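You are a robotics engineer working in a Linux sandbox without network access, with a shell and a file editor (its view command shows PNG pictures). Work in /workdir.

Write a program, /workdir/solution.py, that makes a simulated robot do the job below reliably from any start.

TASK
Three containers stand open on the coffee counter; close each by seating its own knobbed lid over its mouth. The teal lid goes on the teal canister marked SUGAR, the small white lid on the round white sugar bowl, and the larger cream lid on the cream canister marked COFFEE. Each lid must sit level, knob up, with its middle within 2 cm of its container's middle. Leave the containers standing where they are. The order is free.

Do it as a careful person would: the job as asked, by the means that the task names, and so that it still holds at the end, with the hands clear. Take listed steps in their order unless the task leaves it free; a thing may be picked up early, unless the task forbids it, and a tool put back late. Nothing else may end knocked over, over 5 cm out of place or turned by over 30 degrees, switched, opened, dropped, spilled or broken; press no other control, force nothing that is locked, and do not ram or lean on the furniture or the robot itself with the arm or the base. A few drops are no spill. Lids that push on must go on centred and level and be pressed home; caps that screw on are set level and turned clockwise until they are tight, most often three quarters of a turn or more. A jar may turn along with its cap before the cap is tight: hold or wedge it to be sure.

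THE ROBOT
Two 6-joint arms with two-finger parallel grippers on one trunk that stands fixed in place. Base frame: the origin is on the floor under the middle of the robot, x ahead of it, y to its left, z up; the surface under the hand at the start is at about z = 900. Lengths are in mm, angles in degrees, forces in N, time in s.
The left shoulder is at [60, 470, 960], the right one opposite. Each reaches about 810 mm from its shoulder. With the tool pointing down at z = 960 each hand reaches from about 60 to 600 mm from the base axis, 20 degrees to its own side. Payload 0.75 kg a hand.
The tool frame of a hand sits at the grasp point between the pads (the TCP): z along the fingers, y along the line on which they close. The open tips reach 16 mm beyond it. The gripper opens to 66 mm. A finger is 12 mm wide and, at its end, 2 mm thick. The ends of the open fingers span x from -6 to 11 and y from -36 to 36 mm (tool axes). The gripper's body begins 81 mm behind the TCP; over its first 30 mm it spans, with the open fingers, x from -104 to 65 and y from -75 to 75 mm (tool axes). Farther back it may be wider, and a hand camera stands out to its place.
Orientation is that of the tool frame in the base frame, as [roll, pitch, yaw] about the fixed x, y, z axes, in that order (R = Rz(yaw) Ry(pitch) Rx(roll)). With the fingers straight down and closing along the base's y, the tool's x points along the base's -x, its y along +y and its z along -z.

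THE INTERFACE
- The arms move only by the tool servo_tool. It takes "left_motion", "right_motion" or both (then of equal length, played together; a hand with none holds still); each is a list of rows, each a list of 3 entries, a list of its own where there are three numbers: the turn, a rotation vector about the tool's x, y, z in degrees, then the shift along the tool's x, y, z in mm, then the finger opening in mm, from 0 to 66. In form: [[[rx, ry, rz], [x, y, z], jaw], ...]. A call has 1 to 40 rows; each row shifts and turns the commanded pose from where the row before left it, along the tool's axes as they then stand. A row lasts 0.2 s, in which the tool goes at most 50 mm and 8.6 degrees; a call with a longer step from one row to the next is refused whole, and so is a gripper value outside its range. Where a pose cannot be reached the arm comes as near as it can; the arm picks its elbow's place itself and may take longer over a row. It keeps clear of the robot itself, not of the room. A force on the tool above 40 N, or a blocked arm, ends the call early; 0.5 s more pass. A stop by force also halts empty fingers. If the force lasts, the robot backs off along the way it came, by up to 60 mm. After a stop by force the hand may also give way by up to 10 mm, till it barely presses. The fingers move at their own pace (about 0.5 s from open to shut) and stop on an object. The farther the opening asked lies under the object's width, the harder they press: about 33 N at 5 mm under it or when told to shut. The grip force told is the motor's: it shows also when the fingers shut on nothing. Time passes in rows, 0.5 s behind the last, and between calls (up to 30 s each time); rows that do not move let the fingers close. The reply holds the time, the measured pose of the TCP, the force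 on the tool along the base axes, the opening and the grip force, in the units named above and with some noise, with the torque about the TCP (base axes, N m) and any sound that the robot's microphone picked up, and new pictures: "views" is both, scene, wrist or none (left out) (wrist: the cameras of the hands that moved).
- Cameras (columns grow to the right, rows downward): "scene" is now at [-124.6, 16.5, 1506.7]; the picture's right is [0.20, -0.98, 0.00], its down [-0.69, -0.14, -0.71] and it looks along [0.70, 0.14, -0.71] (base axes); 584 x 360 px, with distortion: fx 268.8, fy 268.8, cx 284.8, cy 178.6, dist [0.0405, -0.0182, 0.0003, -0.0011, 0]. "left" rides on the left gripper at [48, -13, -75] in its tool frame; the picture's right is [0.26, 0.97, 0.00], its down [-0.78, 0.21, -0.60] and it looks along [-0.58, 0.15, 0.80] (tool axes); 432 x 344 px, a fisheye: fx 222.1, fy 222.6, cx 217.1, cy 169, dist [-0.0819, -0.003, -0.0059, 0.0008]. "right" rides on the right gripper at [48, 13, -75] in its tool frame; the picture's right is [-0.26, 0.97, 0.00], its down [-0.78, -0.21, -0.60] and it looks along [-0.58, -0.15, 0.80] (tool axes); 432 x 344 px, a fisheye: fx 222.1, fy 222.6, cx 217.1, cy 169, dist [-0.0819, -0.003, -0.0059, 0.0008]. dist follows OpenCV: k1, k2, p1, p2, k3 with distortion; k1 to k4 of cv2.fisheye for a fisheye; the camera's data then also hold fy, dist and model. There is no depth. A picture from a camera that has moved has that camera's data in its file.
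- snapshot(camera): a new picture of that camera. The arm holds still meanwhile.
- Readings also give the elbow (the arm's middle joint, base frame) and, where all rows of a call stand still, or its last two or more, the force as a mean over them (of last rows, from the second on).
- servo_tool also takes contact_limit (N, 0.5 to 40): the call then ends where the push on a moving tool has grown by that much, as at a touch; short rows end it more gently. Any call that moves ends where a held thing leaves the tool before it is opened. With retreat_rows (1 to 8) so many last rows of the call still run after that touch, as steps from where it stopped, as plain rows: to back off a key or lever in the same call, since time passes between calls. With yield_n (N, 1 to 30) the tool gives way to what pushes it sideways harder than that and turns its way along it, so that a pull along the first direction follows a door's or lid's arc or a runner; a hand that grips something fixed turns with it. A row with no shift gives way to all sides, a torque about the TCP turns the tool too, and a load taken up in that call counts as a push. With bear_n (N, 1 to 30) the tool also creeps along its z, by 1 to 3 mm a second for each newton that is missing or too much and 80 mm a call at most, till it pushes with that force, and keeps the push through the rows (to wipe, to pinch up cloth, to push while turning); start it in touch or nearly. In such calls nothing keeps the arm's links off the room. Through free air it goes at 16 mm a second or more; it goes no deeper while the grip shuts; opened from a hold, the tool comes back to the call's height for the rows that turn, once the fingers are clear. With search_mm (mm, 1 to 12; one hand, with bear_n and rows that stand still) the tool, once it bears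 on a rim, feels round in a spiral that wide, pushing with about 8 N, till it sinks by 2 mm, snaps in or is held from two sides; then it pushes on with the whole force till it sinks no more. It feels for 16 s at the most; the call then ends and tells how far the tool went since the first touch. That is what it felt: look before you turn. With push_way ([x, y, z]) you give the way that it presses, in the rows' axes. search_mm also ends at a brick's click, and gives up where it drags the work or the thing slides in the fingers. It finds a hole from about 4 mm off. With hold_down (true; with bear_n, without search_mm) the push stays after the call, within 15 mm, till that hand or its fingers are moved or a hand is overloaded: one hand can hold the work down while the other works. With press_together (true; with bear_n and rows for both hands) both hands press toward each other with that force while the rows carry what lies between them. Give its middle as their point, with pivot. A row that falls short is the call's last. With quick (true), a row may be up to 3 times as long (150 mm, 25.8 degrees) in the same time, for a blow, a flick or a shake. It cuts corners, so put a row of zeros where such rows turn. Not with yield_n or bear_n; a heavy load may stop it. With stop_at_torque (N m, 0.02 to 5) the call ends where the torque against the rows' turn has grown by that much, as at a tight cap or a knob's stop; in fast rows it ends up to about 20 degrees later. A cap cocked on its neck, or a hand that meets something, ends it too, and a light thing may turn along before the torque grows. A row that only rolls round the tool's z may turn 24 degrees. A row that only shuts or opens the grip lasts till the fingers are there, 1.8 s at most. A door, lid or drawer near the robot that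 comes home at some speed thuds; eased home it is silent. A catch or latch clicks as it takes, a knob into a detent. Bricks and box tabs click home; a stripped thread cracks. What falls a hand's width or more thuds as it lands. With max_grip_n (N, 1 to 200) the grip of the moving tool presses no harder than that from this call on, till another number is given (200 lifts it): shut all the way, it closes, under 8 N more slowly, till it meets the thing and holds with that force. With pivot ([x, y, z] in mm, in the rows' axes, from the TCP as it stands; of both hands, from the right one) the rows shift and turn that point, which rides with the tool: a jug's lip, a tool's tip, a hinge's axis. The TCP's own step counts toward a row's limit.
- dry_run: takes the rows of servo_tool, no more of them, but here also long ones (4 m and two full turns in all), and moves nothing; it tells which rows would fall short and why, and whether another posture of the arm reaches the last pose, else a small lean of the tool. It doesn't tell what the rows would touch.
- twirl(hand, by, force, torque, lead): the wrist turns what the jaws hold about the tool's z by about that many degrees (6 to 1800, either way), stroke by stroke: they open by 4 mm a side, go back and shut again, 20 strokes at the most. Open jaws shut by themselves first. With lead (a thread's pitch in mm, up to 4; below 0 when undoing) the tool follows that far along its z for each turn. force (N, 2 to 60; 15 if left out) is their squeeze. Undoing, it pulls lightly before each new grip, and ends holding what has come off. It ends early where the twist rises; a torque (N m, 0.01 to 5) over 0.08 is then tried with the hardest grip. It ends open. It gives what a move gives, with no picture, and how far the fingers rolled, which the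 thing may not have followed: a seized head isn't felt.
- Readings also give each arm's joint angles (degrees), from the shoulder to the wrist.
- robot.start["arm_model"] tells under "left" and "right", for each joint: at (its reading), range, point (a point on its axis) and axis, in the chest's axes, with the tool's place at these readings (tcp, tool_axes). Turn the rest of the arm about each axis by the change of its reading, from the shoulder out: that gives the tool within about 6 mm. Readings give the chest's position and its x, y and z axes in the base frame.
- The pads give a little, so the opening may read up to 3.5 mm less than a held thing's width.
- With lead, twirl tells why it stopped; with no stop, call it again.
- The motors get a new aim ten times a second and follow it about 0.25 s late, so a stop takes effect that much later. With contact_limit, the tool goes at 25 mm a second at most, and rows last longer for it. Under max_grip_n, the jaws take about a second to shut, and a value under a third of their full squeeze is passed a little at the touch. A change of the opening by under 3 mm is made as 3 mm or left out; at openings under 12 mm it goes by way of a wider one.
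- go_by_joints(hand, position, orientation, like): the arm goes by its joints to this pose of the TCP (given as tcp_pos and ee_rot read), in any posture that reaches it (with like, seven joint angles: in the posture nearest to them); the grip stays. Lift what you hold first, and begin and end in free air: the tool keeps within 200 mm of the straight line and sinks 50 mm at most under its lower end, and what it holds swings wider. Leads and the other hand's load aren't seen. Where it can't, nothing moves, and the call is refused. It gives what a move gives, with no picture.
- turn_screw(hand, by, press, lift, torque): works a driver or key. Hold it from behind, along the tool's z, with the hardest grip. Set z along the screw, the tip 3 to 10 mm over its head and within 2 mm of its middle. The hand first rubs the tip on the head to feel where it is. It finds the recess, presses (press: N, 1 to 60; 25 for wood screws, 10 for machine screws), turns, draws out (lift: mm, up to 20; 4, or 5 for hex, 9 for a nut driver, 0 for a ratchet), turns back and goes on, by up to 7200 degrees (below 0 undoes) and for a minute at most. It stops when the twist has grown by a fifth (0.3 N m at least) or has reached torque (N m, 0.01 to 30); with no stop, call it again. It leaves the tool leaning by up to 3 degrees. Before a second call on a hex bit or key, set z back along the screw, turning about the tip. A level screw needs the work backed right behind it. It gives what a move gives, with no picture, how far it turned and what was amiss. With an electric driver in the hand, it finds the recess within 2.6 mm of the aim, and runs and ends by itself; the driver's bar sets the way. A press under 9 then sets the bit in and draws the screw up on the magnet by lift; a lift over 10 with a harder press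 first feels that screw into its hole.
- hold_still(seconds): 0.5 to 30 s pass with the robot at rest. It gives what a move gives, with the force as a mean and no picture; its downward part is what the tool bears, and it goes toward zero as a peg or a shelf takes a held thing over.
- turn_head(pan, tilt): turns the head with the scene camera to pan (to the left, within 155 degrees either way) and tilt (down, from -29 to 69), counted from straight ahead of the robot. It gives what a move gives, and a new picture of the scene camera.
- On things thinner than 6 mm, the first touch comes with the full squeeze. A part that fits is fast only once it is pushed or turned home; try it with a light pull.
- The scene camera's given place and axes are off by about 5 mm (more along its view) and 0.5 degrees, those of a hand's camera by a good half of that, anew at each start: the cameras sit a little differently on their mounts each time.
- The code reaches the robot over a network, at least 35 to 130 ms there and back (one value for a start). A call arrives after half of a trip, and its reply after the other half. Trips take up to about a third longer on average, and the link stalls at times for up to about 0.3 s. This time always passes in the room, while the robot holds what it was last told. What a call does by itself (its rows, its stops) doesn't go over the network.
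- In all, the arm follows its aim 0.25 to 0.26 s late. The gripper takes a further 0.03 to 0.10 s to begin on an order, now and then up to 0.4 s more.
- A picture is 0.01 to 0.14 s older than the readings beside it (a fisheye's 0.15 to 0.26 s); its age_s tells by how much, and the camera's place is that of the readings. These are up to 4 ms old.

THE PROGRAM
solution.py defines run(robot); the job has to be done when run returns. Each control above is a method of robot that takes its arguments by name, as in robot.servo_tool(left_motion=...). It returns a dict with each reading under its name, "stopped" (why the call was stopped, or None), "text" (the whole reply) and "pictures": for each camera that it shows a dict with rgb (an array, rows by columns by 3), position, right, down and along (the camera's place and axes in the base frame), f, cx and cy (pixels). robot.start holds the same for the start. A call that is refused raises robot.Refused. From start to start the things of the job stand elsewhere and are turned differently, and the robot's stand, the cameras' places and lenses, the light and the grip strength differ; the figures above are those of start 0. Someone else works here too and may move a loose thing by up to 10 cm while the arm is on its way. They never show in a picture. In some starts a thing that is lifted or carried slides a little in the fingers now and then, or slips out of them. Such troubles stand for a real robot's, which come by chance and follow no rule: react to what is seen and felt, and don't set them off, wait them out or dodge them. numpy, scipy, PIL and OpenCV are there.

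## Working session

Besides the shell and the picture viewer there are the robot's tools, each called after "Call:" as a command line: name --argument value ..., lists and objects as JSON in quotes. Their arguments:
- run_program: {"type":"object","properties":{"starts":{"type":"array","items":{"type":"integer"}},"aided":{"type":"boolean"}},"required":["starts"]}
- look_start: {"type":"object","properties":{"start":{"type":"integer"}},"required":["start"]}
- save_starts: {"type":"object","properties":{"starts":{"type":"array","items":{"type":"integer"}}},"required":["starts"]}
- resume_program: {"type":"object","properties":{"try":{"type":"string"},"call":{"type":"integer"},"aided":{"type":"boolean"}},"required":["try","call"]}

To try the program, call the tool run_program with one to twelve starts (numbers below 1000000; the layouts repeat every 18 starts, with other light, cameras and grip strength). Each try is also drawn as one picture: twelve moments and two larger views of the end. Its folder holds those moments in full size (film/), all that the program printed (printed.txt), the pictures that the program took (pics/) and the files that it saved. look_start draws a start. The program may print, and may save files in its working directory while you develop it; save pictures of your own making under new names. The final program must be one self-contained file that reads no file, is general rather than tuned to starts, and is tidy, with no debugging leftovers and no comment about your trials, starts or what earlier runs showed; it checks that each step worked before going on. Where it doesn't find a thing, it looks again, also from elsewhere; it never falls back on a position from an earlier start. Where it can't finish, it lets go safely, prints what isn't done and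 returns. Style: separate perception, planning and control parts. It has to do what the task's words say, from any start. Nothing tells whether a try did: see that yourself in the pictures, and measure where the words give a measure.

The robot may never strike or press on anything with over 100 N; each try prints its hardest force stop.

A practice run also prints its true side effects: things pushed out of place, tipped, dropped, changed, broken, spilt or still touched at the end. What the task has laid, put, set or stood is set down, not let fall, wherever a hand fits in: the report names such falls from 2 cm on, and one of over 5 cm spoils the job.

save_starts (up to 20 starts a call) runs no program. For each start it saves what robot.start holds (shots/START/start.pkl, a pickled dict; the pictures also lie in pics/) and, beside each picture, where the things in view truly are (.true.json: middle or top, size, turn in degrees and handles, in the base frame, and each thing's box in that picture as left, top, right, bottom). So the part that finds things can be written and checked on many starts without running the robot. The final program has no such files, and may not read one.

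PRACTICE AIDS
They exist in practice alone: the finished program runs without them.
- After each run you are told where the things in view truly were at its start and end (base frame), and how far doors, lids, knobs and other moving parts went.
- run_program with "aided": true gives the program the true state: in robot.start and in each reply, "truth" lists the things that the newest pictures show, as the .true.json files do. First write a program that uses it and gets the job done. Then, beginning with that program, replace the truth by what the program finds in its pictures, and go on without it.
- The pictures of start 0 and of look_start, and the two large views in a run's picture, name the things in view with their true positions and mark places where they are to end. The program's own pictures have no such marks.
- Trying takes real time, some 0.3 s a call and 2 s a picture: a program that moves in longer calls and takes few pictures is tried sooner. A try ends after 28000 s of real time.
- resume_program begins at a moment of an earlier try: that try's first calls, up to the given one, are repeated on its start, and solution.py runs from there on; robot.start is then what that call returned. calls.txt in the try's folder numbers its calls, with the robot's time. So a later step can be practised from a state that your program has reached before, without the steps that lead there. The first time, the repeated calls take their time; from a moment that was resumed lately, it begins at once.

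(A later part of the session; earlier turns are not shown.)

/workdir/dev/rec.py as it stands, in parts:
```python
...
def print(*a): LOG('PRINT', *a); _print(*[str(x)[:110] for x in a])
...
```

View /workdir/runs/018_start1021/film.png

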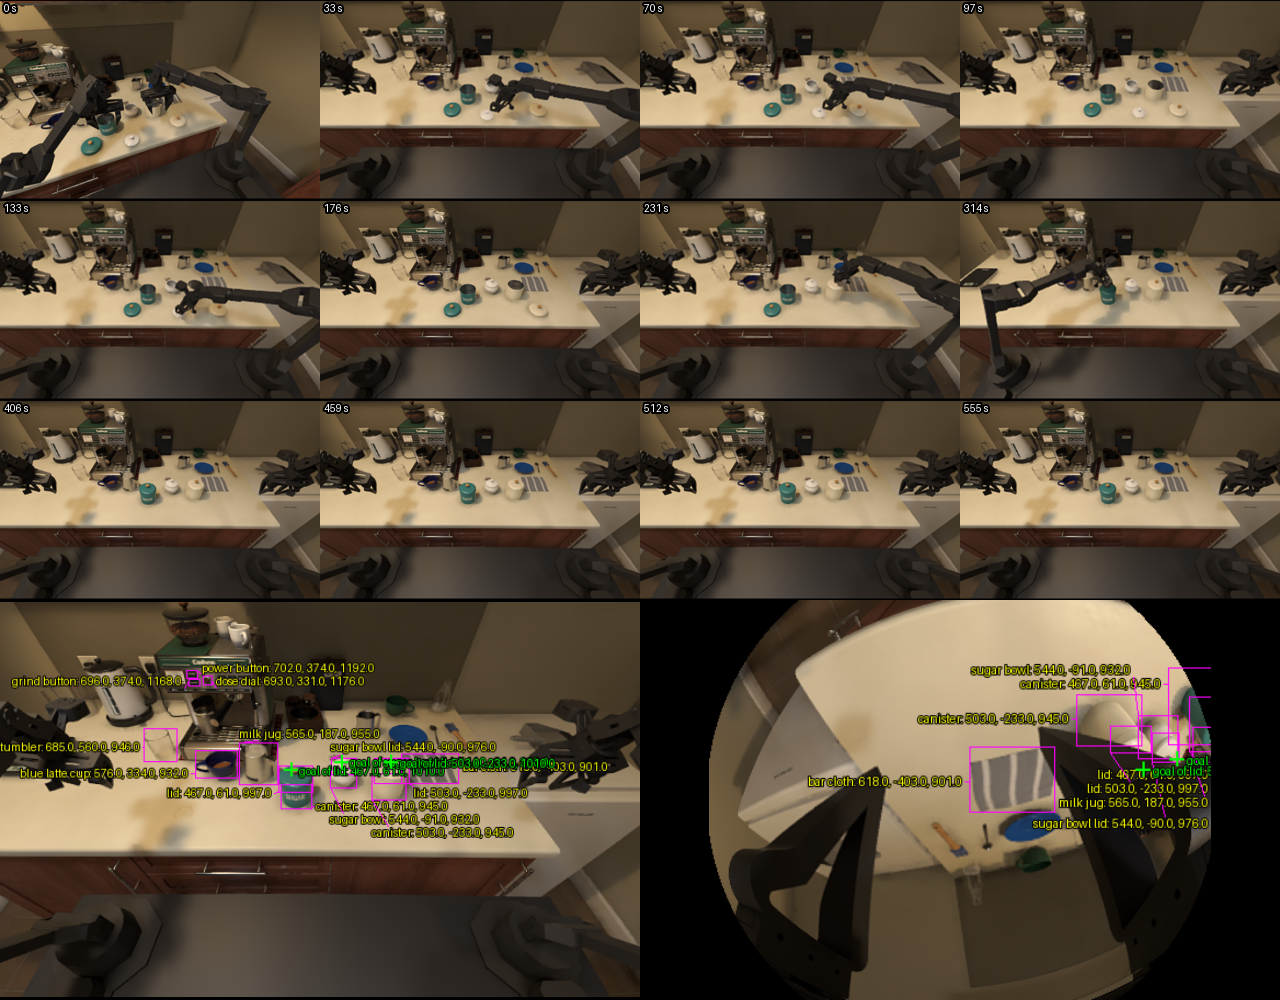

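```bash
cd /workdir && cat dev/p4.py
```

```text
# ----------------------------------------------------------------------------------------------
# Control
# ----------------------------------------------------------------------------------------------

OPEN = 66.0
TOUCH = 17.0    # force reading, friction included, at which a lid surely rests on something
PRESS = 33.0    # force reading up to which a lid is pressed home
SEATED = 4.0    # largest measured gap under a lid that is all the way down
STRAY = 140.0   # how far a thing may get from its place by being pushed or dropped
TRIES = 10      # per container; the later half only after the others have had their turn


class Arm:
    """Moves one arm in the base frame.

    It keeps track of its command (aim), of how its joints last turned (trend), and of whether the
    lid that it works on has snapped on and not popped off since (pressed_home).
    """

    def __init__(self, robot, hand):
        self.robot, self.hand = robot, hand
        self.chain = Chain(robot.start, hand)
        self.take_reading(robot.start)
        self.aim, self.aim_known, self.jaw = self.pose, False, OPEN
        self.trend, self.pressed_home = np.zeros(6), False
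        camera = View(robot.start["pictures"][hand])
        self.mount = (camera.axes @ (self.pose[0] - camera.eye), camera.axes @ self.pose[1])
        self.mount_error = finger_shift(camera, self.pose, self.gap)
        self.parked = (np.array([290.0, self.chain.shoulder[1], COUNTER + 230]), tool_axes(0, 20))

    def take_reading(self, reply):
        def read(name):
            return np.array(reply[f"{self.hand}_{name}"], float)
        self.pose = (read("tcp_pos"), Rotation.from_euler("xyz", read("ee_rot"), degrees=True).as_matrix())
        self.all_joints = read("joint angles")
        self.joints = np.radians(self.all_joints)[self.chain.live]
        self.force, self.gap = read("force"), float(read("finger_gap"))

    def look(self):
        """A picture from the hand's camera; its place also gives a fresh reading of the pose."""
        view = View(self.robot.snapshot(camera=self.hand)["pictures"][self.hand])
        self.pose = (view.eye + view.axes.T @ self.mount[0], view.axes.T @ self.mount[1])
        view.eye -= self.pose[1] @ self.mount_error
        view.mask_fingers(self.pose, self.gap)
        return view

    def command(self, control, aim, **arguments):
        """Makes one call that should leave the command at the aim."""
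        try:
            reply = control(**arguments)
        except self.robot.Refused as refusal:
            raise Trouble(f"a move was refused: {refusal}") from None
        before = self.joints
        self.take_reading(reply)
        self.trend = self.joints - before
        for sound in re.findall("snap|pop", str(reply.get("heard"))):
            self.pressed_home = sound == "snap"
        if reply["stopped"] or "out of reach" in reply["text"]:
            self.aim, self.aim_known = self.pose, False
            raise Trouble(reply["stopped"] or f"the {self.hand} hand fell short")
        self.aim = aim

    def play(self, poses):
        """Commands the poses, one row each."""
        for first in range(0, len(poses), 40):
            chunk = poses[first:first + 40]
            rows = [[np.degrees(rotvec_of(a[1].T @ b[1])).tolist(), (a[1].T @ (b[0] - a[0])).tolist(), self.jaw]
                    for a, b in zip([self.aim] + chunk, chunk)]
            self.command(self.robot.servo_tool, chunk[-1], **{self.hand + "_motion": rows})

    def move(self, *waypoints, step=35.0):
        aims = self.chain.commands([self.pose] + through([self.pose, *waypoints], step), self.aim, self.joints)
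        self.play(aims + aims[-1:])

    def travel(self, pose):
        """Takes the empty hand up, across and down to the pose."""
        self.move(*plan_travel(self.pose, pose))

    def park(self):
        """Takes the empty hand out of the way. A move to an absolute pose makes the command known."""
        position, angles = self.parked[0], Rotation.from_matrix(self.parked[1]).as_euler("xyz", degrees=True)
        for retreat in (0, 20, 20, 40, 40):
            with suppress(Trouble):
                if retreat:
                    self.play(between(self.aim, lifted(backed(self.aim, retreat), retreat / 2), 15.0))
                if np.linalg.norm(self.pose[0] - position) > 25:
                    self.travel(self.parked)
                if not self.aim_known:
                    self.command(self.robot.go_by_joints, self.parked, hand=self.hand, position=position.tolist(),
                                 orientation=angles.tolist(), like=self.all_joints.tolist())
                    self.aim_known = True
                return
        raise Trouble(f"the {self.hand} hand does not get clear")

    def nudge(self, pose):
        self.play(self.chain.fine_commands(self.pose, pose, self.aim, self.joints, self.trend))

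    def settle(self, pose, level=0.7, height=1.5):
        """Comes down to within that many mm of the pose, in shrinking steps so that no joint has to turn back."""
        for _ in range(7):
            error = pose_error(pose, self.pose)
            above = -error[2]
            centred = np.hypot(*error[:2]) < level and np.linalg.norm(error[3:]) < 7
            if above < (height if centred else -height / 2):
                return
            self.nudge(lifted(pose, min(above - 0.8, 0.35 * above)))

    def lower(self, pose):
        """Goes down the upright through the pose, to its height, a snap, or till the hand is borne up."""
        heights, self.pressed_home = [self.pose[0][2]], False
        while heights[-1] > pose[0][2] and not self.pressed_home:
            self.nudge(lifted(pose, heights[-1] - 3 - pose[0][2]))
            heights.append(self.pose[0][2])
            if self.force[2] > TOUCH or (len(heights) > 3 and heights[-4] - heights[-1] < 1.5):
                return

    def press(self):
        """Presses straight down, harder and harder: a little beyond a snap, or else as hard as any fit needs."""
        start = self.pose
        for _ in range(24):
            if self.force[2] > (TOUCH if self.pressed_home else PRESS):
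                self.pressed_home = True
                return
            if self.pose[0][2] < start[0][2] - 12:
                return
            self.nudge(lifted(start, self.pose[0][2] - 3.5 - start[0][2]))

    def ease(self):
        """Moves the command to where the hand presses only lightly but surely does not pull."""
        offset = self.chain.forward(self.joints)[1] @ ([0.1, 0.9] @ self.chain.slack(self.pose))
        self.play(between(self.aim, (self.pose[0] + offset[:3], turn(offset[3:] / 200) @ self.pose[1]), 15.0))

    def set_jaw(self, opening):
        self.jaw = opening
        self.play([self.aim] * 2)

    def in_tool(self, body):
        return body.moved(-self.pose[0], self.pose[1].T, self.pose[0])

    def from_tool(self, body):
        return body.moved(self.pose[0], self.pose[1])


@dataclass
class Mouth:
    """Where a lid meets its container's rim, by the readings of one hand that has these axes."""
    hand: str
    axes: np.ndarray
    rim: Body
    pressed_home: bool = False


class Worker:
    """An arm that works by its own camera.

    It learns how its readings differ from the head camera's map (offset) and how the true hand is
    tilted against them (skew, in the tool frame). Held is the lid in its fingers, in the tool frame.
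    """

    def __init__(self, arm):
        self.arm = arm
        self.offset, self.skew = np.zeros(3), np.eye(3)
        self.held = None

    @property
    def loaded(self):
        return self.held is not None and self.arm.gap > 6

    def sight(self, kind, expected, window, lean=4.0):
        """Finds a thing near where it is expected. Gives it in the base frame and in the tool frame."""
        arm = self.arm
        view = arm.look()
        seen = locate(view, kind, arm.from_tool(arm.in_tool(expected).moved(0, self.skew.T)), window, lean)
        if seen is None:
            raise Trouble(f"the {kind.name} is not where it was")
        seen = arm.in_tool(seen)
        if lean < 7 and angle_between(expected.axis, UP) < 0.1:
            self.skew = swing(seen.axis, arm.pose[1].T @ UP)
        return arm.from_tool(seen.moved(0, self.skew)), seen

    def scout(self, kind, guess, pose):
        """Looks for a thing, which may lie askew, from well behind the pose. Gives it as on the map."""
        self.arm.travel(backed((pose[0] + self.offset, pose[1]), 1.4 * STAND_OFF))
        body, _ = self.sight(kind, guess.moved(self.offset), 55, lean=7 if kind.shape.lip else 21)
        if body.support < 0.6:
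            raise Trouble(f"the {kind.name} is not made out")
        upright = kind.shape.lip or angle_between(body.axis, UP) < 7 and body.foot[2] < COUNTER + 30
        return replace(body.moved(-self.offset), axis=UP if upright else body.axis)

    def survey(self, pair, container, axes):
        """Measures the container's mouth from the pose that will put the lid on it."""
        arm = self.arm
        body = container.moved(self.offset)
        arm.travel(backed(holding(pair, lid_on_rim(pair, body), axes), STAND_OFF))
        body, _ = self.sight(pair.container, body, 40)
        arm.move(lifted(holding(pair, lid_on_rim(pair, body), axes), 20), step=15)
        body, _ = self.sight(pair.container, body, 12)
        arm.settle(holding(pair, lid_on_rim(pair, body), axes), level=2, height=4)
        body, seen = self.sight(pair.container, body, 8)
        self.offset = body.top - container.top
        return Mouth(arm.hand, axes, lid_on_rim(pair, arm.from_tool(seen)))

    def pick(self, pair, lid, axes):
        """Closes the fingers on the lid's knob."""
        arm = self.arm
        body = lid.moved(self.offset)
        arm.travel(backed(holding(pair, body, axes), STAND_OFF))
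        body, seen = self.sight(pair.lid, body, 40)
        for _ in range(3):
            arm.move(lifted(holding(pair, body, axes), 24), step=15)
            body, seen = self.sight(pair.lid, body, 12)
            for above, level, height in ((6, 2.0, 3.0), (0, 0.9, 0.8)):
                miss = seen.at(pair.knob) - pair.grip
                arm.settle(lifted((arm.pose[0] + arm.pose[1] @ self.skew @ miss, axes), above), level, height)
                body, seen = self.sight(pair.lid, body, 8)
            if np.linalg.norm(seen.at(pair.knob) - pair.grip) < 3:
                break
        else:
            raise Trouble("the fingers do not get round the knob")
        self.held = seen.moved(-seen.at(pair.knob) * [0, 1, 0])
        arm.set_jaw(0.0)
        self.check_hold(pair)

    def check_hold(self, pair):
        """Measures anew how the lid lies in the fingers. Gives the picture."""
        arm = self.arm
        if not self.loaded:
            raise Trouble(f"the {pair.lid.name} is not in the fingers")
        view = arm.look()
        for window, lean, enough in ((8, 7, 0.7), (16, 21, SURE)):
            fits = map(arm.in_tool, fits_near(view, arm.from_tool(self.held), window, lean))
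            seen = best_of([fit for fit in fits if abs(fit.at(pair.knob)[1]) < 3])
            if seen and seen.support >= enough:
                self.held = seen
                return view
        raise Trouble(f"the {pair.lid.name} is not seen in the fingers")

    def bring(self, pair, goal, axes, bodies):
        """Carries the held lid to just above the goal."""
        arm = self.arm
        route = plan_carry(arm.chain, arm.joints, lifted(arm.pose, HOVER),
                           lifted(placing(self.held, goal, axes), HOVER), self.held,
                           [body.moved(self.offset) for body in bodies])
        for leg in ([lifted(arm.pose, 15), route[0]], route[1:]):
            arm.move(*leg, step=25)
            self.check_hold(pair)

    def is_sunk(self, pair, mouth):
        """Whether the held lid is down at its seat, or so nearly that pressing will do the rest."""
        gap = gap_under(pair, self.arm.from_tool(self.held), mouth.rim)
        return -SEATED < gap < SEATED + 3 * pair.snaps

    def seat(self, pair, mouth):
        """Lowers the hovering lid to its seat.

        A lid that catches on the rim tips over it: toward where it belongs if it goes inside the
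        rim, and away from there if it goes outside. The next attempt is shifted accordingly.
        """
        arm, bias = self.arm, np.zeros(3)
        for _ in range(6):
            for above, level in ((8, 1.5), (3, 0.7)):
                view = self.check_hold(pair)
                mouth.rim = rim_under(view, pair, mouth.rim, arm.from_tool(self.held))
                pose = placing(self.held, mouth.rim.moved(bias), mouth.axes)
                arm.settle(lifted(pose, above), level, height=2.5)
            arm.lower(lifted(pose, -pair.sink - 8))
            self.check_hold(pair)
            if self.is_sunk(pair, mouth):
                return
            lid = arm.from_tool(self.held)
            if gap_under(pair, lid, mouth.rim) < 0:
                raise Trouble(f"the {pair.container.name} is not under the lid")
            bias = 0.8 * bias + (-2.0 if pair.snaps else 1.2) * unit((lid.axis - mouth.rim.axis) * [1, 1, 0])
            arm.move(lifted(arm.pose, HOVER), step=8)
        raise Trouble(f"the {pair.lid.name} does not sink in")

    def put_down(self, pair, spots, bodies):
        """Sets the held lid on the counter at the first spot that will do, or else on what lies under it."""
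        arm = self.arm
        with suppress(Trouble):
            tilt = angle_between(-self.held.axis, UP)
            lid, axes = plan_rest(arm.chain, pair, tilt, spots, bodies)
            self.bring(pair, lid.moved(self.offset, axes @ self.skew.T @ axes.T, lid.foot), axes, bodies)
        if self.loaded:
            arm.lower(lifted(arm.pose, COUNTER - 25 - arm.from_tool(self.held).foot[2]))

    def let_go(self):
        """Takes the weight off the lid, opens a little and rises clear before it opens fully."""
        arm = self.arm
        with suppress(Trouble):
            arm.ease()
        self.held = None
        try:
            arm.set_jaw(min(OPEN, arm.gap + 10))
            arm.move(lifted(arm.pose, 25), step=12)
        finally:
            arm.jaw = OPEN

    def inspect(self, pair, mouth):
        """Checks from close by that the lid sits level, centred and all the way down."""
        self.arm.move(lifted(holding(pair, mouth.rim, mouth.axes), 25), step=12)
        lid = locate(self.arm.look(), pair.lid, mouth.rim.moved(-pair.sink * mouth.rim.axis), 12, 7)
        if not lid or abs(gap_under(pair, lid, mouth.rim)) > SEATED or level_distance(lid.foot, mouth.rim.foot) > 12:
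            raise Trouble(f"the {pair.lid.name} does not sit right")
        if pair.snaps and not mouth.pressed_home:
            raise Trouble(f"the {pair.lid.name} has not snapped home")


class Job:
    """Keeps the head camera's map of the counter and closes the containers one by one."""

    def __init__(self, robot):
        self.robot = robot
        self.workers = {hand: Worker(Arm(robot, hand)) for hand in HANDS}
        self.chains = {hand: worker.arm.chain for hand, worker in self.workers.items()}
        self.things, self.mouths, self.closed = {}, {}, set()

    def use(self, hand):
        """Parks all hands but this one and gives its worker."""
        for worker in self.workers.values():
            if worker.arm.hand != hand:
                worker.arm.park()
        return self.workers.get(hand)

    def glance(self, pan=0, tilt=46):
        """A picture from the head with the hands masked."""
        view = View(self.robot.turn_head(pan=pan, tilt=tilt)["pictures"]["scene"])
        for worker in self.workers.values():
            view.mask_hull(GRIPPER @ worker.arm.pose[1].T + worker.arm.pose[0] - worker.offset)
        return view

    def containers(self):
        return [self.things[pair.container.name] for pair in PAIRS if pair.container.name in self.things]

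    def is_plausible(self, name, place):
        """Whether the thing can have got there. This keeps the hands out of the clutter behind the containers."""
        if name in self.things and self.things[name].shape.tall:
            return level_distance(place, self.things[name].foot) < STRAY
        feet = np.array([body.foot for body in self.containers()])
        return not len(feet) or place[0] < np.median(feet[:, 0]) + 20 or level_distance(feet, place).min() < STRAY

    def look_round(self):
        """Brings the map up to date. A container that is not made out stays on it as an obstacle."""
        self.use(None)
        kinds = [pair.container for pair in PAIRS] + [pair.closed for pair in self.mouths]
        view = self.glance()
        found = find_standing(view, kinds + [pair.lid for pair in PAIRS if pair not in self.closed])
        found.update(find_standing(view, [MILK_JUG], found.values()))
        self.things = {name: replace(body, support=0.0)
                       for name, body in {**found, **self.things}.items() if body.shape.tall}
        found = {name: body for name, body in found.items() if self.is_plausible(name, body.foot)}
        self.things.update(found)
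        self.closed -= {pair for pair in PAIRS if pair.container.name in found and found[pair.container.name].shape.lip}

    def obstacles(self, kind):
        """All that is on the map except the thing of this kind."""
        return [replace(body, shape=JUG_WITH_HANDLE) if body.shape == JUG else body
                for name, body in self.things.items() if name != kind.name]

    def hiding_places(self, pair, kind):
        """Where a thing may be: where the head sees it or half sees it, then on or behind other things."""
        if kind.name in self.things:
            yield self.things[kind.name].foot
        own = self.things.get(pair.container.name) if kind == pair.lid else None
        if own and not (own.shape.lip and own.support):    # it is not seen to be open
            yield own.at(pair.seat)
        self.use(None)
        others = [body for name, body in self.things.items() if name != kind.name]
        for view in (self.glance(14, 40), self.glance(-14, 52)):
            places = [body.foot for body in half_seen(view, kind, others)]
            yield from [place for place in places if self.is_plausible(kind.name, place)][:2]
        yield from (body.foot + 105 * unit((body.foot - view.eye) * [1, 1, 0]) for body in self.containers())
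        if kind == pair.lid:
            yield from (body.top for body in sorted(self.containers(), key=lambda body: body is own) if body.shape.lip)

    def find(self, pair, kind, trust):
        """A thing's place on the map. Without trust in the head camera, a hand goes to look."""
        mapped = self.things.get(kind.name)
        if trust and mapped:
            return mapped
        for place in self.hiding_places(pair, kind):
            with suppress(Trouble):
                guess = Body(kind.shape, place)
                lid = guess if kind == pair.lid else lid_on_rim(pair, guess)
                plan = plan_transfer(self.chains, pair, lid, lid, self.obstacles(kind))
                body = self.use(plan.hand).scout(kind, guess, holding(pair, lid, plan.pick))
                if not mapped or np.linalg.norm(body.foot - mapped.foot) > 35 or body.axis[2] < 1:
                    self.things[kind.name] = replace(body, support=0.0)
                return self.things[kind.name]
        raise Trouble(f"the {kind.name} is not found")

    def prepare(self, pair, lid, trust):
        """The measured mouth and the axes with which to take the lid, which may lie on that mouth already."""
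        mouth = self.mouths.get(pair)
        if mouth and lid.foot[2] > COUNTER + 30 and level_distance(lid.foot, mouth.rim.foot) < 65:
            return mouth, swing(UP, lid.axis) @ mouth.axes
        container = self.find(pair, pair.container, trust)
        if not beside(lid, [container]):
            raise Trouble("the mouth is covered and cannot be measured")
        plan = plan_transfer(self.chains, pair, lid, lid_on_rim(pair, container), self.obstacles(pair.lid))
        self.mouths[pair] = self.use(plan.hand).survey(pair, container, plan.place)
        return self.mouths[pair], plan.pick

    def carry_over(self, pair, worker, mouth):
        """Takes the held lid into the mouth, provided that the container still stands there."""
        worker.bring(pair, mouth.rim, mouth.axes, self.obstacles(pair.lid))
        container, lid = self.things[pair.container.name], worker.arm.from_tool(worker.held).moved(-worker.offset)
        others = [lid, *beside(container, self.things.values())]
        if has_moved(self.glance(), replace(container, shape=pair.container.shape), others):
            raise Trouble(f"the {pair.container.name} has been moved")
        worker.seat(pair, mouth)

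    def set_aside(self, pair, worker, origin):
        """Puts the held lid down as near as may be to where it came from."""
        view, bodies = self.glance(), self.obstacles(pair.lid)
        bodies += find_standing(view, [other.container for other in PAIRS if other not in self.closed]).values()
        spots = sorted(bare_spots(view, pair.lid.shape.radius + 12), key=lambda spot: level_distance(spot, origin))
        worker.put_down(pair, [origin] * bool(origin[2] < COUNTER + 15) + spots, bodies)

    def close(self, pair, trust):
        """One attempt at a container. Whatever goes wrong, a lid in the fingers is set down before they open."""
        lid = self.find(pair, pair.lid, trust)
        mouth, axes = self.prepare(pair, lid, trust)
        worker = self.use(mouth.hand)
        worker.arm.pressed_home = mouth.pressed_home
        try:
            worker.pick(pair, lid, axes)
            del self.things[pair.lid.name]
            if not worker.is_sunk(pair, mouth):
                self.carry_over(pair, worker, mouth)
            if pair.snaps:
                worker.arm.press()
        except Trouble:
            if worker.loaded and not worker.is_sunk(pair, mouth):
                with suppress(Trouble):
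                    self.set_aside(pair, worker, lid.foot)
            raise
        finally:
            if worker.held:
                worker.let_go()
            mouth.pressed_home = worker.arm.pressed_home
        worker.inspect(pair, mouth)
        self.closed.add(pair)
        self.things[pair.container.name].shape = pair.closed.shape

    def run(self):
        """Works till a last look round, with both hands parked, leaves nothing to do or to try."""
        tries = dict.fromkeys(PAIRS, 0)
        while True:
            self.look_round()
            waiting = [pair for pair in PAIRS if pair not in self.closed and tries[pair] < TRIES]
            if not waiting:
                return
            pair = min(waiting, key=lambda pair: tries[pair] >= TRIES / 2)
            tries[pair] += 1
            try:
                self.close(pair, trust=tries[pair] == 1)
            except Trouble as trouble:
                print(f"{pair.container.name}: {trouble}")


def run(robot):
    job = Job(robot)
    try:
        job.run()
    except Trouble as trouble:
        print(trouble)
    for pair in PAIRS:
        if pair not in job.closed:
            print(f"Not done: the {pair.container.name} is not closed with the {pair.lid.name}.")
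```

```bash
cd /workdir && awk '{printf "%s:%s:%s  ", $1,$2,substr($4,1,5)} NR%8==0{print ""}' runs/018_start1021/calls.txt | sed -n 17,45p; echo; ls runs/018_start1021/pics | grep png | tail -50 | tr '\n' ' '; cat dev/build.sh; cat dev/tr.py; cat dev/sn.py; ls dev
```

```text
129:232.7:servo  130:234.2:servo  131:235.6:servo  132:235.7:snaps  133:237.6:servo  134:239.3:servo  135:240.3:servo  136:241.9:servo  
137:244.2:servo  138:246.3:servo  139:246.4:snaps  140:251.4:servo  141:252.5:turn_  142:259.5:servo  143:259.6:snaps  144:262.3:servo  
145:262.4:snaps  146:265.6:servo  147:267.8:servo  148:269.4:servo  149:269.5:snaps  150:273.6:servo  151:273.8:snaps  152:276.7:servo  
153:276.8:snaps  154:279.8:servo  155:281.8:servo  156:283.2:servo  157:284.6:servo  158:284.8:snaps  159:286.5:servo  160:287.9:servo  
161:288.0:snaps  162:289.4:servo  163:289.5:snaps  164:293.1:servo  165:293.2:snaps  166:296.8:servo  167:296.9:snaps  168:298.3:turn_  
169:298.5:snaps  170:301.6:servo  171:303.6:servo  172:303.8:snaps  173:305.9:servo  174:307.3:servo  175:308.7:servo  176:310.1:servo  
177:311.6:servo  178:313.0:servo  179:314.4:servo  180:315.8:servo  181:317.6:servo  182:319.1:servo  183:319.2:snaps  184:321.1:servo  
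185:322.7:servo  186:323.8:servo  187:325.0:servo  188:327.2:servo  189:328.6:servo  190:328.7:snaps  191:334.7:servo  192:335.8:turn_  
193:342.8:servo  194:342.9:snaps  195:346.2:servo  196:346.3:snaps  197:349.1:servo  198:349.2:snaps  199:352.2:servo  200:354.2:servo  
201:354.3:snaps  202:356.2:servo  203:356.3:snaps  204:358.5:servo  205:358.6:snaps  206:361.4:servo  207:363.6:servo  208:365.6:servo  
209:367.0:servo  210:367.1:snaps  211:369.1:servo  212:370.6:servo  213:371.8:servo  214:371.9:snaps  215:373.4:servo  216:373.6:snaps  
217:375.5:servo  218:377.1:servo  219:378.7:servo  220:380.4:servo  221:382.4:servo  222:384.0:servo  223:385.6:servo  224:387.2:servo  
225:388.8:servo  226:390.5:servo  227:392.1:servo  228:393.6:servo  229:394.8:servo  230:396.9:servo  231:398.5:servo  232:398.6:snaps  
233:404.5:servo  234:405.6:turn_  235:412.7:servo  236:412.8:snaps  237:416.0:servo  238:416.1:snaps  239:418.9:servo  240:419.0:snaps  
241:421.9:servo  242:423.9:servo  243:424.0:snaps  244:425.9:servo  245:427.5:servo  246:429.0:servo  247:429.1:snaps  248:430.6:servo  
249:430.8:snaps  250:432.7:servo  251:434.4:servo  252:436.0:servo  253:437.6:servo  254:439.4:servo  255:441.0:servo  256:442.6:servo  
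257:444.2:servo  258:445.9:servo  259:447.2:servo  260:448.6:servo  261:450.6:servo  262:452.4:servo  263:452.6:snaps  264:458.3:servo  
265:459.4:turn_  266:466.7:servo  267:466.8:snaps  268:470.0:servo  269:470.1:snaps  270:472.9:servo  271:473.0:snaps  272:475.9:servo  
273:477.8:servo  274:479.2:servo  275:479.3:snaps  276:481.2:servo  277:482.6:servo  278:483.9:servo  279:485.1:servo  280:485.2:snaps  
281:486.8:servo  282:486.9:snaps  283:488.8:servo  284:490.4:servo  285:492.0:servo  286:493.8:servo  287:495.4:servo  288:497.1:servo  
289:498.7:servo  290:499.8:servo  291:501.0:servo  292:503.0:servo  293:504.9:servo  294:505.0:snaps  295:510.7:servo  296:511.8:turn_  
297:518.9:servo  298:519.0:snaps  299:522.2:servo  300:522.3:snaps  301:525.1:servo  302:525.3:snaps  303:528.0:servo  304:529.9:servo  
305:530.0:snaps  306:531.7:servo  307:533.1:servo  308:533.2:snaps  309:534.7:servo  310:534.9:snaps  311:536.8:servo  312:538.4:servo  
313:540.0:servo  314:541.7:servo  315:542.7:servo  316:543.9:servo  317:546.0:servo  318:547.8:servo  319:547.9:snaps  320:553.6:servo  
321:554.7:turn_  
174_left.png 179_left.png 181_left.png 183_left.png 189_left.png 192_left.png 194_left.png 196_left.png 198_left.png 199_scene.png 200_left.png 203_left.png 215_left.png 222_left.png 225_scene.png 227_left.png 229_left.png 231_left.png 235_left.png 237_left.png 239_left.png 244_left.png 248_left.png 251_left.png 268_left.png 270_scene.png 272_left.png 274_left.png 276_left.png 279_left.png 284_left.png 286_left.png 301_left.png 303_scene.png 305_left.png 307_left.png 309_left.png 313_left.png 319_left.png 321_left.png 333_left.png 336_scene.png 338_left.png 340_left.png 342_left.png 345_left.png 348_left.png 350_left.png 360_left.png 362_scene.png cd /workdir/dev; cat p1.py p2.py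 p3.py p4.py > main.py; if [ "$1" = final ]; then cp main.py ../solution.py; else cat main.py rec.py $1 > ../solution.py; fi
import sys,pickle,numpy as np
d=sys.argv[1]; l=pickle.load(open(f'../runs/{d}/log.pkl','rb')); last={}
lo,hi=(int(sys.argv[2]),int(sys.argv[3])) if len(sys.argv)>2 else (0,9999)
seen=[]
for i,(n,r) in enumerate(l):
    o=''
    for t in r.get('truth',[]):
        if t['name'] in('sugar bowl','canister','lid','sugar bowl lid'):
            key=(t['name'],tuple(t['centre']),t.get('tilt'))
            if key not in seen[-12:]: o+=f" {t['name']} {[int(x) for x in t['centre']]} {t.get('tilt')};"
            seen.append(key)
    if o and lo<=i<=hi: print(i,o)
import pickle,glob,sys,numpy as np
np.set_printoptions(precision=1,suppress=True,linewidth=200)
for a in sys.argv[1:]:
    d,i0,i1=a.split(':'); i0=int(i0); i1=int(i1)
    d='/workdir/runs/'+d; L=pickle.load(open(d+'/log.pkl','rb')); A={i:(h,a) for i,h,a in pickle.load(open(d+'/aims.pkl','rb'))}
    h=A[i0][0]; print(d)
    for j in range(i0,i1):
        q=L[j][1]
        T=[t for t in q.get('truth',[]) if t['name'] in('lid','canister') and np.linalg.norm(np.array(t['centre'][:2])-A[i0][1][0][:2])<50]
        print('  ',j,L[j][0][:5],q.get(h+'_tcp_pos'),q.get(h+'_force'),q.get(h+'_finger_gap'),q.get('heard'),[(t['centre'],t['tilt'],t.get('foot_top_z')) for t in T if t['name']=='lid'],[t['centre'] for t in T if t['name']!='lid'])
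build.sh
calib.py
cam.py
ds.py
dv.py
ed.py
exlib.py
f1.py
f10.py
f2.py
f3.py
f4.py
f5.py
f6.py
f7.py
f8.py
f9.py
final_v1.py
hs.py
inj.py
inj2.py
k1.py
k2.py
k3.py
k4.py
kin.py
main.py
p1.py
p2.py
p3.py
p4.py
pl.py
rec.py
rp.py
s.sh
show.py
sn.py
t1.py
t10.py
t2.py
t3.py
t4.py
t5.py
t6.py
t7.py
t8.py
t9.py
tools_list.py
tr.py
v.sh
vis.py
x1.py
x2.py
```

```bash
cd /workdir/dev && cat rec.py && sh build.sh && md5sum ../solution.py
```

```text
# ---- development recorder
import pickle as _pk, time as _time, traceback as _tb
np.set_printoptions(precision=1, suppress=True, linewidth=200)
_log, _lines, _fits, _state = [], [], [], {'t': 0}
def LOG(*a): _lines.append(f"{len(_log)-1:3} " + ' '.join(f'{x:.2f}' if isinstance(x, float) else str(x) for x in a))
class _Rec:
    def __init__(s, r): s._r = r; s.start = r.start; s.Refused = r.Refused; _log.append(('start', r.start))
    def __getattr__(s, n):
        def f(**k):
            r = getattr(s._r, n)(**k); _log.append((n, r)); _state['t'] = r.get('t', _state['t'])
            if r.get('stopped'): LOG('STOP', r['stopped'])
            for l in r['text'].split('\n'):
                if any(w in l for w in ('sound', 'heard', 'thud', 'click', 'out of reach', 'slid')): LOG('TEXT', l)
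            return r
        return f
def _wrap(name, after):
    g = globals()[name]
    def f(*a, **k):
        t = _time.process_time(); r = g(*a, **k); after(r, _time.process_time() - t, *a, **k); return r
    globals()[name] = f
def _true(kind, near):
    T = [t for t in _log[-1][1].get('truth', []) if ('lid' in t['name']) == ('lid' in kind.name) and 'tilt' in t]
    if not T: return ''
    t = min(T, key=lambda t: np.linalg.norm(np.array(t['centre']) - near)); return f"true {t['centre']} {t['tilt']}"
def _loc(r, dt, view, kind, guess, *a, **k):
    _fits.append((len(_log) - 1, kind.name, guess.foot, guess.axis, None if r is None else (r.foot, r.axis, r.support), a))
    LOG('  locate', kind.name, *(['NONE', guess.foot] if r is None else [r.foot, 'd', r.foot - guess.foot, 'ax', np.degrees(r.axis[:2]), float(r.support)]), f'{dt:.1f}s', _true(kind, guess.foot))
_wrap('locate', _loc)
_wrap('find_standing', lambda r, dt, *a, **k: LOG('found', '; '.join(f'{k[:7]}{"*" * (b.shape.tall and not b.shape.lip)} {b.foot[:2].round()} {b.support:.2f}' for k, b in r.items())))
_wrap('plan_transfer', lambda r, dt, ch, pair, lid, goal, *a: LOG('plan', pair.lid.name, r and (r.hand, round(angle_between(-r.place[:, 2], UP)), round(float(r.cost), 1), [round(float(np.degrees(np.arctan2(-R[0, 1], R[1, 1])) - ch[r.hand].bearing(b.foot))) for R, b in ((r.pick, lid), (r.place, goal))]), f'{dt:.1f}s', 't', _state['t']))
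_aims = []
_cmd = Arm.command
def _command(s, *a, **k):
    try: _cmd(s, *a, **k)
    finally: _aims.append((len(_log) - 1, s.hand, s.aim))
Arm.command = _command
_nud = Arm.nudge
def _nudge(s, p):
    _nud(s, p); LOG('   ' + _tb.extract_stack()[-2].name, s.pose[0] - p[0], s.aim[0] - s.pose[0], s.force.round(), float(s.pose[0][2]))
Arm.nudge = _nudge
_chk = Worker.check_hold
def _check(s, pair):
    h = s.held
    try: return _chk(s, pair)
    finally:
        g, r = s.arm.from_tool(h), (None if s.held is h else s.arm.from_tool(s.held))
        if _log[-1][0] == 'snapshot': _loc(r, 0, None, pair.lid, g, 'held')
        _lines[-1] += f' | knob {s.held.at(pair.knob)} gap {s.arm.gap}'
Worker.check_hold = _check
_wrap('finger_shift', lambda r, *a: LOG('mount', r))
_wrap('has_moved', lambda r, dt, v, b, o: LOG('moved', r, len(v.trace(b, o)[0]), fit_standing(v, b, o).foot - b.foot, float(fit_standing(v, b, o).support)))
_wrap('gap_under', lambda r, dt, p, lid, rim: LOG('   gap', _tb.extract_stack()[-3].name, float(r), angle_between(lid.axis, rim.axis), lid.foot - rim.at(-p.sink)))
_wrap('rim_under', lambda r, dt, v, p, rim, lid: r is rim or LOG('   rim', r.foot - rim.foot))
_wrap('plan_rest', lambda r, *a: LOG('rest', r[0].foot))
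_run, _print = run, print
def print(*a): LOG('PRINT', *a); _print(*[str(x)[:110] for x in a])
def run(robot):
    try: _run(_Rec(robot))
    except Exception: LOG(_tb.format_exc()); raise
    finally:
        _pk.dump(_log, open('log.pkl', 'wb')); _pk.dump(_fits, open('fits.pkl', 'wb')); _pk.dump(_aims, open('aims.pkl', 'wb')); open('dev.txt', 'w').write('\n'.join(_lines) + '\n')
3d7e061cdeb060a98b4f49ca5822f60f  ../solution.py
```

Call:
run_program --starts '[1021]' --aided true

```text
start 1021: the program ran to its end; ended at 243 s after 148 calls; force stops 0; side effects: none; picture: runs/019_start1021/film.png
truly, at the start (base frame, mm): lid middle [370.0, 150.0, 922.0], turned -90.0 degrees; canister middle [460.0, 60.0, 945.0], turned -90.0 degrees; sugar bowl lid middle [334.0, -52.0, 918.0], turned -128.0 degrees; sugar bowl middle [543.0, -92.0, 932.0], turned 37.0 degrees; lid middle [370.0, -350.0, 922.0], turned -90.0 degrees; canister middle [500.0, -231.0, 945.0], turned 64.0 degrees; milk jug middle [565.0, 187.0, 955.0], turned -118.0 degrees; bar cloth middle [618.0, -403.0, 901.0], its own corners [[539.0, -318.0, 901.0], [534.0, -477.0, 901.0], [693.0, -484.0, 903.0], [698.0, -325.0, 901.0]], 100% lying open; blue latte cup middle [576.0, 334.0, 932.0], turned 110.0 degrees; steam wand middle [707.0, 204.0, 1097.0], turned to -0.0 degrees (shut 0.0, open 45.0)
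truly, at the end (base frame, mm): lid middle [462.0, 57.0, 998.0], turned -89.0 degrees; canister middle [462.0, 57.0, 945.0], turned -90.0 degrees; sugar bowl lid middle [544.0, -91.0, 976.0], turned -146.0 degrees; sugar bowl middle [543.0, -91.0, 932.0], turned 37.0 degrees; lid middle [503.0, -233.0, 998.0], turned -82.0 degrees; canister middle [503.0, -233.0, 945.0], turned 64.0 degrees; blue latte cup middle [576.0, 334.0, 932.0], turned 110.0 degrees; bar cloth middle [618.0, -403.0, 901.0], its own corners [[539.0, -318.0, 901.0], [534.0, -477.0, 901.0], [693.0, -484.0, 903.0], [698.0, -325.0, 901.0]], 100% lying open; grind button middle [696.0, 374.0, 1168.0], slid to -0.0 (shut 0.0, open 2.0); power button middle [702.0, 374.0, 1192.0], slid to -0.0 (shut 0.0, open 2.0); dose dial middle [693.0, 331.0, 1176.0], turned to 60.0 degrees (shut 0.0, open 60.0); milk jug middle [565.0, 187.0, 955.0], turned -118.0 degrees; tumbler middle [685.0, 560.0, 946.0], turned -90.0 degrees
truly, parts that move: steam wand turns from 0 (shut) to 45 (open) degrees: -0 at the start, -0 to -0 on the way, -0 at the end; grind button slides from 0 (shut) to 2 (open) mm: -0 at the start, -0 to -0 on the way, -0 at the end; power button slides from 0 (shut) to 2 (open) mm: -0 at the start, -0 to -0 on the way, -0 at the end; dose dial turns from 0 (shut) to 60 (open) degrees: 60 at the start, 60 to 60 on the way, 60 at the end; steam dial turns from 0 (shut) to 60 (open) degrees: 0 at the start, 0 to 0 on the way, 0 at the end; two-cup button slides from 0 (shut) to 2 (open) mm: -0 at the start, -0 to -0 on the way, -0 at the end; one-cup button slides from 0 (shut) to 2 (open) mm: -0 at the start, -0 to -0 on the way, -0 at the end; top coffee cabinet drawer slides from 0 (shut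) to 475 (open) mm: 0 at the start, 0 to 0 on the way, 0 at the end
```

```bash
cd /workdir && cat > solution.py <<'E'
def run(robot):
    r = robot.start
    print({k: r.get(k) for k in ("t", "left_tcp_pos", "left_ee_rot", "left_force", "left_torque", "left_finger_gap", "heard", "stopped")})
    for t in robot.snapshot(camera="left").get("truth", []):
        if t["name"] in ("lid", "canister"): print(t["name"], t["centre"], t.get("tilt"), t.get("foot_top_z"))
E
```

```text
(no output)
```

Call:
resume_program --try "018_start1021" --call 185 --aided true

```text
start 1021: the program ran to its end; ended at 323 s after 1 calls; force stops 0; side effects: canister/cap is still touched; picture: runs/020_start1021/film.png
truly, at the start (base frame, mm): lid middle [370.0, 150.0, 922.0], turned -90.0 degrees; canister middle [460.0, 60.0, 945.0], turned -90.0 degrees; sugar bowl lid middle [334.0, -52.0, 918.0], turned -128.0 degrees; sugar bowl middle [543.0, -92.0, 932.0], turned 37.0 degrees; lid middle [370.0, -350.0, 922.0], turned -90.0 degrees; canister middle [500.0, -231.0, 945.0], turned 64.0 degrees; milk jug middle [565.0, 187.0, 955.0], turned -118.0 degrees; bar cloth middle [618.0, -403.0, 901.0], its own corners [[539.0, -318.0, 901.0], [534.0, -477.0, 901.0], [693.0, -484.0, 903.0], [698.0, -325.0, 901.0]], 100% lying open; blue latte cup middle [576.0, 334.0, 932.0], turned 110.0 degrees; steam wand middle [707.0, 204.0, 1097.0], turned to -0.0 degrees (shut 0.0, open 45.0)
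truly, at the end (base frame, mm): lid middle [460.0, 58.0, 998.0], turned -89.0 degrees; canister middle [460.0, 58.0, 945.0], turned -90.0 degrees; sugar bowl lid middle [544.0, -90.0, 976.0], turned -132.0 degrees; sugar bowl middle [544.0, -91.0, 932.0], turned 38.0 degrees; lid middle [503.0, -233.0, 997.0], turned -83.0 degrees; canister middle [503.0, -233.0, 945.0], turned 64.0 degrees; milk jug middle [565.0, 187.0, 955.0], turned -118.0 degrees; steam wand middle [707.0, 204.0, 1097.0], turned to -0.0 degrees (shut 0.0, open 45.0); blue latte cup middle [576.0, 334.0, 932.0], turned 110.0 degrees; top coffee cabinet drawer middle [505.0, 250.0, 771.0], slid to 0.0 (shut 0.0, open 475.0); steam wand joint middle [717.0, 207.0, 1144.0], turned to -0.0 degrees (shut 0.0, open 50.0); two-cup button middle [699.0, 224.0, 1180.0], slid to -0.0 (shut 0.0, open 2.0); one-cup button middle [699.0, 255.0, 1180.0], slid to -0.0 (shut 0.0, open 2.0); portafilter middle [685.0, 286.0, 1104.0], turned -104.0 degrees; program button middle [699.0, 286.0, 1180.0], slid to -0.0 (shut 0.0, open 2.0); steam dial middle [768.0, 174.0, 1185.0], turned to 0.0 degrees (shut 0.0, open 60.0)
truly, parts that move: steam wand turns from 0 (shut) to 45 (open) degrees: -0 at the start, -0 to -0 on the way, -0 at the end; grind button slides from 0 (shut) to 2 (open) mm: -0 at the start, -0 to -0 on the way, -0 at the end; power button slides from 0 (shut) to 2 (open) mm: -0 at the start, -0 to -0 on the way, -0 at the end; dose dial turns from 0 (shut) to 60 (open) degrees: 60 at the start, 60 to 60 on the way, 60 at the end; steam dial turns from 0 (shut) to 60 (open) degrees: 0 at the start, 0 to 0 on the way, 0 at the end; two-cup button slides from 0 (shut) to 2 (open) mm: -0 at the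 start, -0 to -0 on the way, -0 at the end; one-cup button slides from 0 (shut) to 2 (open) mm: -0 at the start, -0 to -0 on the way, -0 at the end; top coffee cabinet drawer slides from 0 (shut) to 475 (open) mm: 0 at the start, 0 to 0 on the way, 0 at the end
{'t': 322.7, 'left_tcp_pos': [458.5, 60.1, 1027.0], 'left_ee_rot': [-179.9, 30.8, 133.2], 'left_force': [10.6, -10.3, 18.0], 'left_torque': [0.38, 0.39, 0.01], 'left_finger_gap': 19.7, 'heard': None, 'stopped': None}
lid [460.0, 58.0, 998.0] 0 [976.0, 1020.0]
canister [460.0, 58.0, 945.0] 0 [900.0, 990.0]
lid [503.0, -233.0, 997.0] 0 [975.0, 1019.0]
canister [503.0, -233.0, 945.0] 0 [900.0, 990.0]
```

Call:
resume_program --try "018_start1021" --call 186 --aided true

```text
start 1021: the program ran to its end; ended at 324 s after 1 calls; force stops 0; side effects: canister/cap is still touched; picture: runs/021_start1021/film.png
truly, at the start (base frame, mm): lid middle [370.0, 150.0, 922.0], turned -90.0 degrees; canister middle [460.0, 60.0, 945.0], turned -90.0 degrees; sugar bowl lid middle [334.0, -52.0, 918.0], turned -128.0 degrees; sugar bowl middle [543.0, -92.0, 932.0], turned 37.0 degrees; lid middle [370.0, -350.0, 922.0], turned -90.0 degrees; canister middle [500.0, -231.0, 945.0], turned 64.0 degrees; milk jug middle [565.0, 187.0, 955.0], turned -118.0 degrees; bar cloth middle [618.0, -403.0, 901.0], its own corners [[539.0, -318.0, 901.0], [534.0, -477.0, 901.0], [693.0, -484.0, 903.0], [698.0, -325.0, 901.0]], 100% lying open; blue latte cup middle [576.0, 334.0, 932.0], turned 110.0 degrees; steam wand middle [707.0, 204.0, 1097.0], turned to -0.0 degrees (shut 0.0, open 45.0)
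truly, at the end (base frame, mm): lid middle [461.0, 59.0, 1000.0], turned -89.0 degrees; canister middle [460.0, 59.0, 945.0], turned -90.0 degrees; sugar bowl lid middle [544.0, -90.0, 976.0], turned -132.0 degrees; sugar bowl middle [544.0, -91.0, 932.0], turned 38.0 degrees; lid middle [503.0, -233.0, 997.0], turned -83.0 degrees; canister middle [503.0, -233.0, 945.0], turned 64.0 degrees; milk jug middle [565.0, 187.0, 955.0], turned -118.0 degrees; steam wand middle [707.0, 204.0, 1097.0], turned to -0.0 degrees (shut 0.0, open 45.0); blue latte cup middle [576.0, 334.0, 932.0], turned 110.0 degrees; steam wand joint middle [717.0, 207.0, 1144.0], turned to -0.0 degrees (shut 0.0, open 50.0); top coffee cabinet drawer middle [505.0, 250.0, 771.0], slid to 0.0 (shut 0.0, open 475.0); two-cup button middle [699.0, 224.0, 1180.0], slid to -0.0 (shut 0.0, open 2.0); one-cup button middle [699.0, 255.0, 1180.0], slid to -0.0 (shut 0.0, open 2.0); portafilter middle [685.0, 286.0, 1104.0], turned -104.0 degrees; program button middle [699.0, 286.0, 1180.0], slid to -0.0 (shut 0.0, open 2.0); steam dial middle [768.0, 174.0, 1185.0], turned to 0.0 degrees (shut 0.0, open 60.0)
truly, parts that move: steam wand turns from 0 (shut) to 45 (open) degrees: -0 at the start, -0 to -0 on the way, -0 at the end; top coffee cabinet drawer slides from 0 (shut) to 475 (open) mm: 0 at the start, 0 to 0 on the way, 0 at the end; steam wand joint turns from 0 (shut) to 50 (open) degrees: -0 at the start, -0 to -0 on the way, -0 at the end; two-cup button slides from 0 (shut) to 2 (open) mm: -0 at the start, -0 to -0 on the way, -0 at the end; one-cup button slides from 0 (shut) to 2 (open) mm: -0 at the start, -0 to -0 on the way, -0 at the end; program button slides from 0 (shut) to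 2 (open) mm: -0 at the start, -0 to -0 on the way, -0 at the end; steam dial turns from 0 (shut) to 60 (open) degrees: 0 at the start, 0 to 0 on the way, 0 at the end
{'t': 323.8, 'left_tcp_pos': [458.9, 60.3, 1029.4], 'left_ee_rot': [179.8, 30.6, 133.2], 'left_force': [-14.4, 15.2, -7.6], 'left_torque': [-0.28, -0.16, 0.02], 'left_finger_gap': 19.7, 'heard': 'pop', 'stopped': None}
lid [461.0, 59.0, 1000.0] 0 [978.0, 1023.0]
canister [460.0, 59.0, 945.0] 0 [900.0, 990.0]
lid [503.0, -233.0, 997.0] 0 [975.0, 1019.0]
canister [503.0, -233.0, 945.0] 0 [900.0, 990.0]
```

Call:
resume_program --try "018_start1021" --call 187 --aided true

```text
start 1021: the program ran to its end; ended at 325 s after 1 calls; force stops 0; side effects: none; picture: runs/022_start1021/film.png
truly, at the start (base frame, mm): lid middle [370.0, 150.0, 922.0], turned -90.0 degrees; canister middle [460.0, 60.0, 945.0], turned -90.0 degrees; sugar bowl lid middle [334.0, -52.0, 918.0], turned -128.0 degrees; sugar bowl middle [543.0, -92.0, 932.0], turned 37.0 degrees; lid middle [370.0, -350.0, 922.0], turned -90.0 degrees; canister middle [500.0, -231.0, 945.0], turned 64.0 degrees; milk jug middle [565.0, 187.0, 955.0], turned -118.0 degrees; bar cloth middle [618.0, -403.0, 901.0], its own corners [[539.0, -318.0, 901.0], [534.0, -477.0, 901.0], [693.0, -484.0, 903.0], [698.0, -325.0, 901.0]], 100% lying open; blue latte cup middle [576.0, 334.0, 932.0], turned 110.0 degrees; steam wand middle [707.0, 204.0, 1097.0], turned to -0.0 degrees (shut 0.0, open 45.0)
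truly, at the end (base frame, mm): lid middle [461.0, 59.0, 999.0], turned -89.0 degrees; canister middle [460.0, 59.0, 945.0], turned -90.0 degrees; sugar bowl lid middle [544.0, -90.0, 976.0], turned -132.0 degrees; sugar bowl middle [544.0, -91.0, 932.0], turned 38.0 degrees; lid middle [503.0, -233.0, 997.0], turned -83.0 degrees; canister middle [503.0, -233.0, 945.0], turned 64.0 degrees; milk jug middle [565.0, 187.0, 955.0], turned -118.0 degrees; steam wand middle [707.0, 204.0, 1097.0], turned to -0.0 degrees (shut 0.0, open 45.0); blue latte cup middle [576.0, 334.0, 932.0], turned 110.0 degrees; steam wand joint middle [717.0, 207.0, 1144.0], turned to -0.0 degrees (shut 0.0, open 50.0); top coffee cabinet drawer middle [505.0, 250.0, 771.0], slid to 0.0 (shut 0.0, open 475.0); two-cup button middle [699.0, 224.0, 1180.0], slid to -0.0 (shut 0.0, open 2.0); one-cup button middle [699.0, 255.0, 1180.0], slid to -0.0 (shut 0.0, open 2.0); portafilter middle [685.0, 286.0, 1104.0], turned -104.0 degrees; program button middle [699.0, 286.0, 1180.0], slid to -0.0 (shut 0.0, open 2.0); steam dial middle [768.0, 174.0, 1185.0], turned to 0.0 degrees (shut 0.0, open 60.0)
truly, parts that move: steam wand turns from 0 (shut) to 45 (open) degrees: -0 at the start, -0 to -0 on the way, -0 at the end; top coffee cabinet drawer slides from 0 (shut) to 475 (open) mm: 0 at the start, 0 to 0 on the way, 0 at the end; steam wand joint turns from 0 (shut) to 50 (open) degrees: -0 at the start, -0 to -0 on the way, -0 at the end; two-cup button slides from 0 (shut) to 2 (open) mm: -0 at the start, -0 to -0 on the way, -0 at the end; one-cup button slides from 0 (shut) to 2 (open) mm: -0 at the start, -0 to -0 on the way, -0 at the end; program button slides from 0 (shut) to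 2 (open) mm: -0 at the start, -0 to -0 on the way, -0 at the end; steam dial turns from 0 (shut) to 60 (open) degrees: 0 at the start, 0 to 0 on the way, 0 at the end
{'t': 325.0, 'left_tcp_pos': [460.0, 59.3, 1030.4], 'left_ee_rot': [179.3, 31.0, 132.9], 'left_force': [3.8, -2.9, 4.6], 'left_torque': [0.2, 0.3, -0.02], 'left_finger_gap': 29.8, 'heard': None, 'stopped': None}
lid [461.0, 59.0, 999.0] 0 [977.0, 1021.0]
canister [460.0, 59.0, 945.0] 0 [900.0, 990.0]
lid [503.0, -233.0, 997.0] 0 [975.0, 1019.0]
canister [503.0, -233.0, 945.0] 0 [900.0, 990.0]
```

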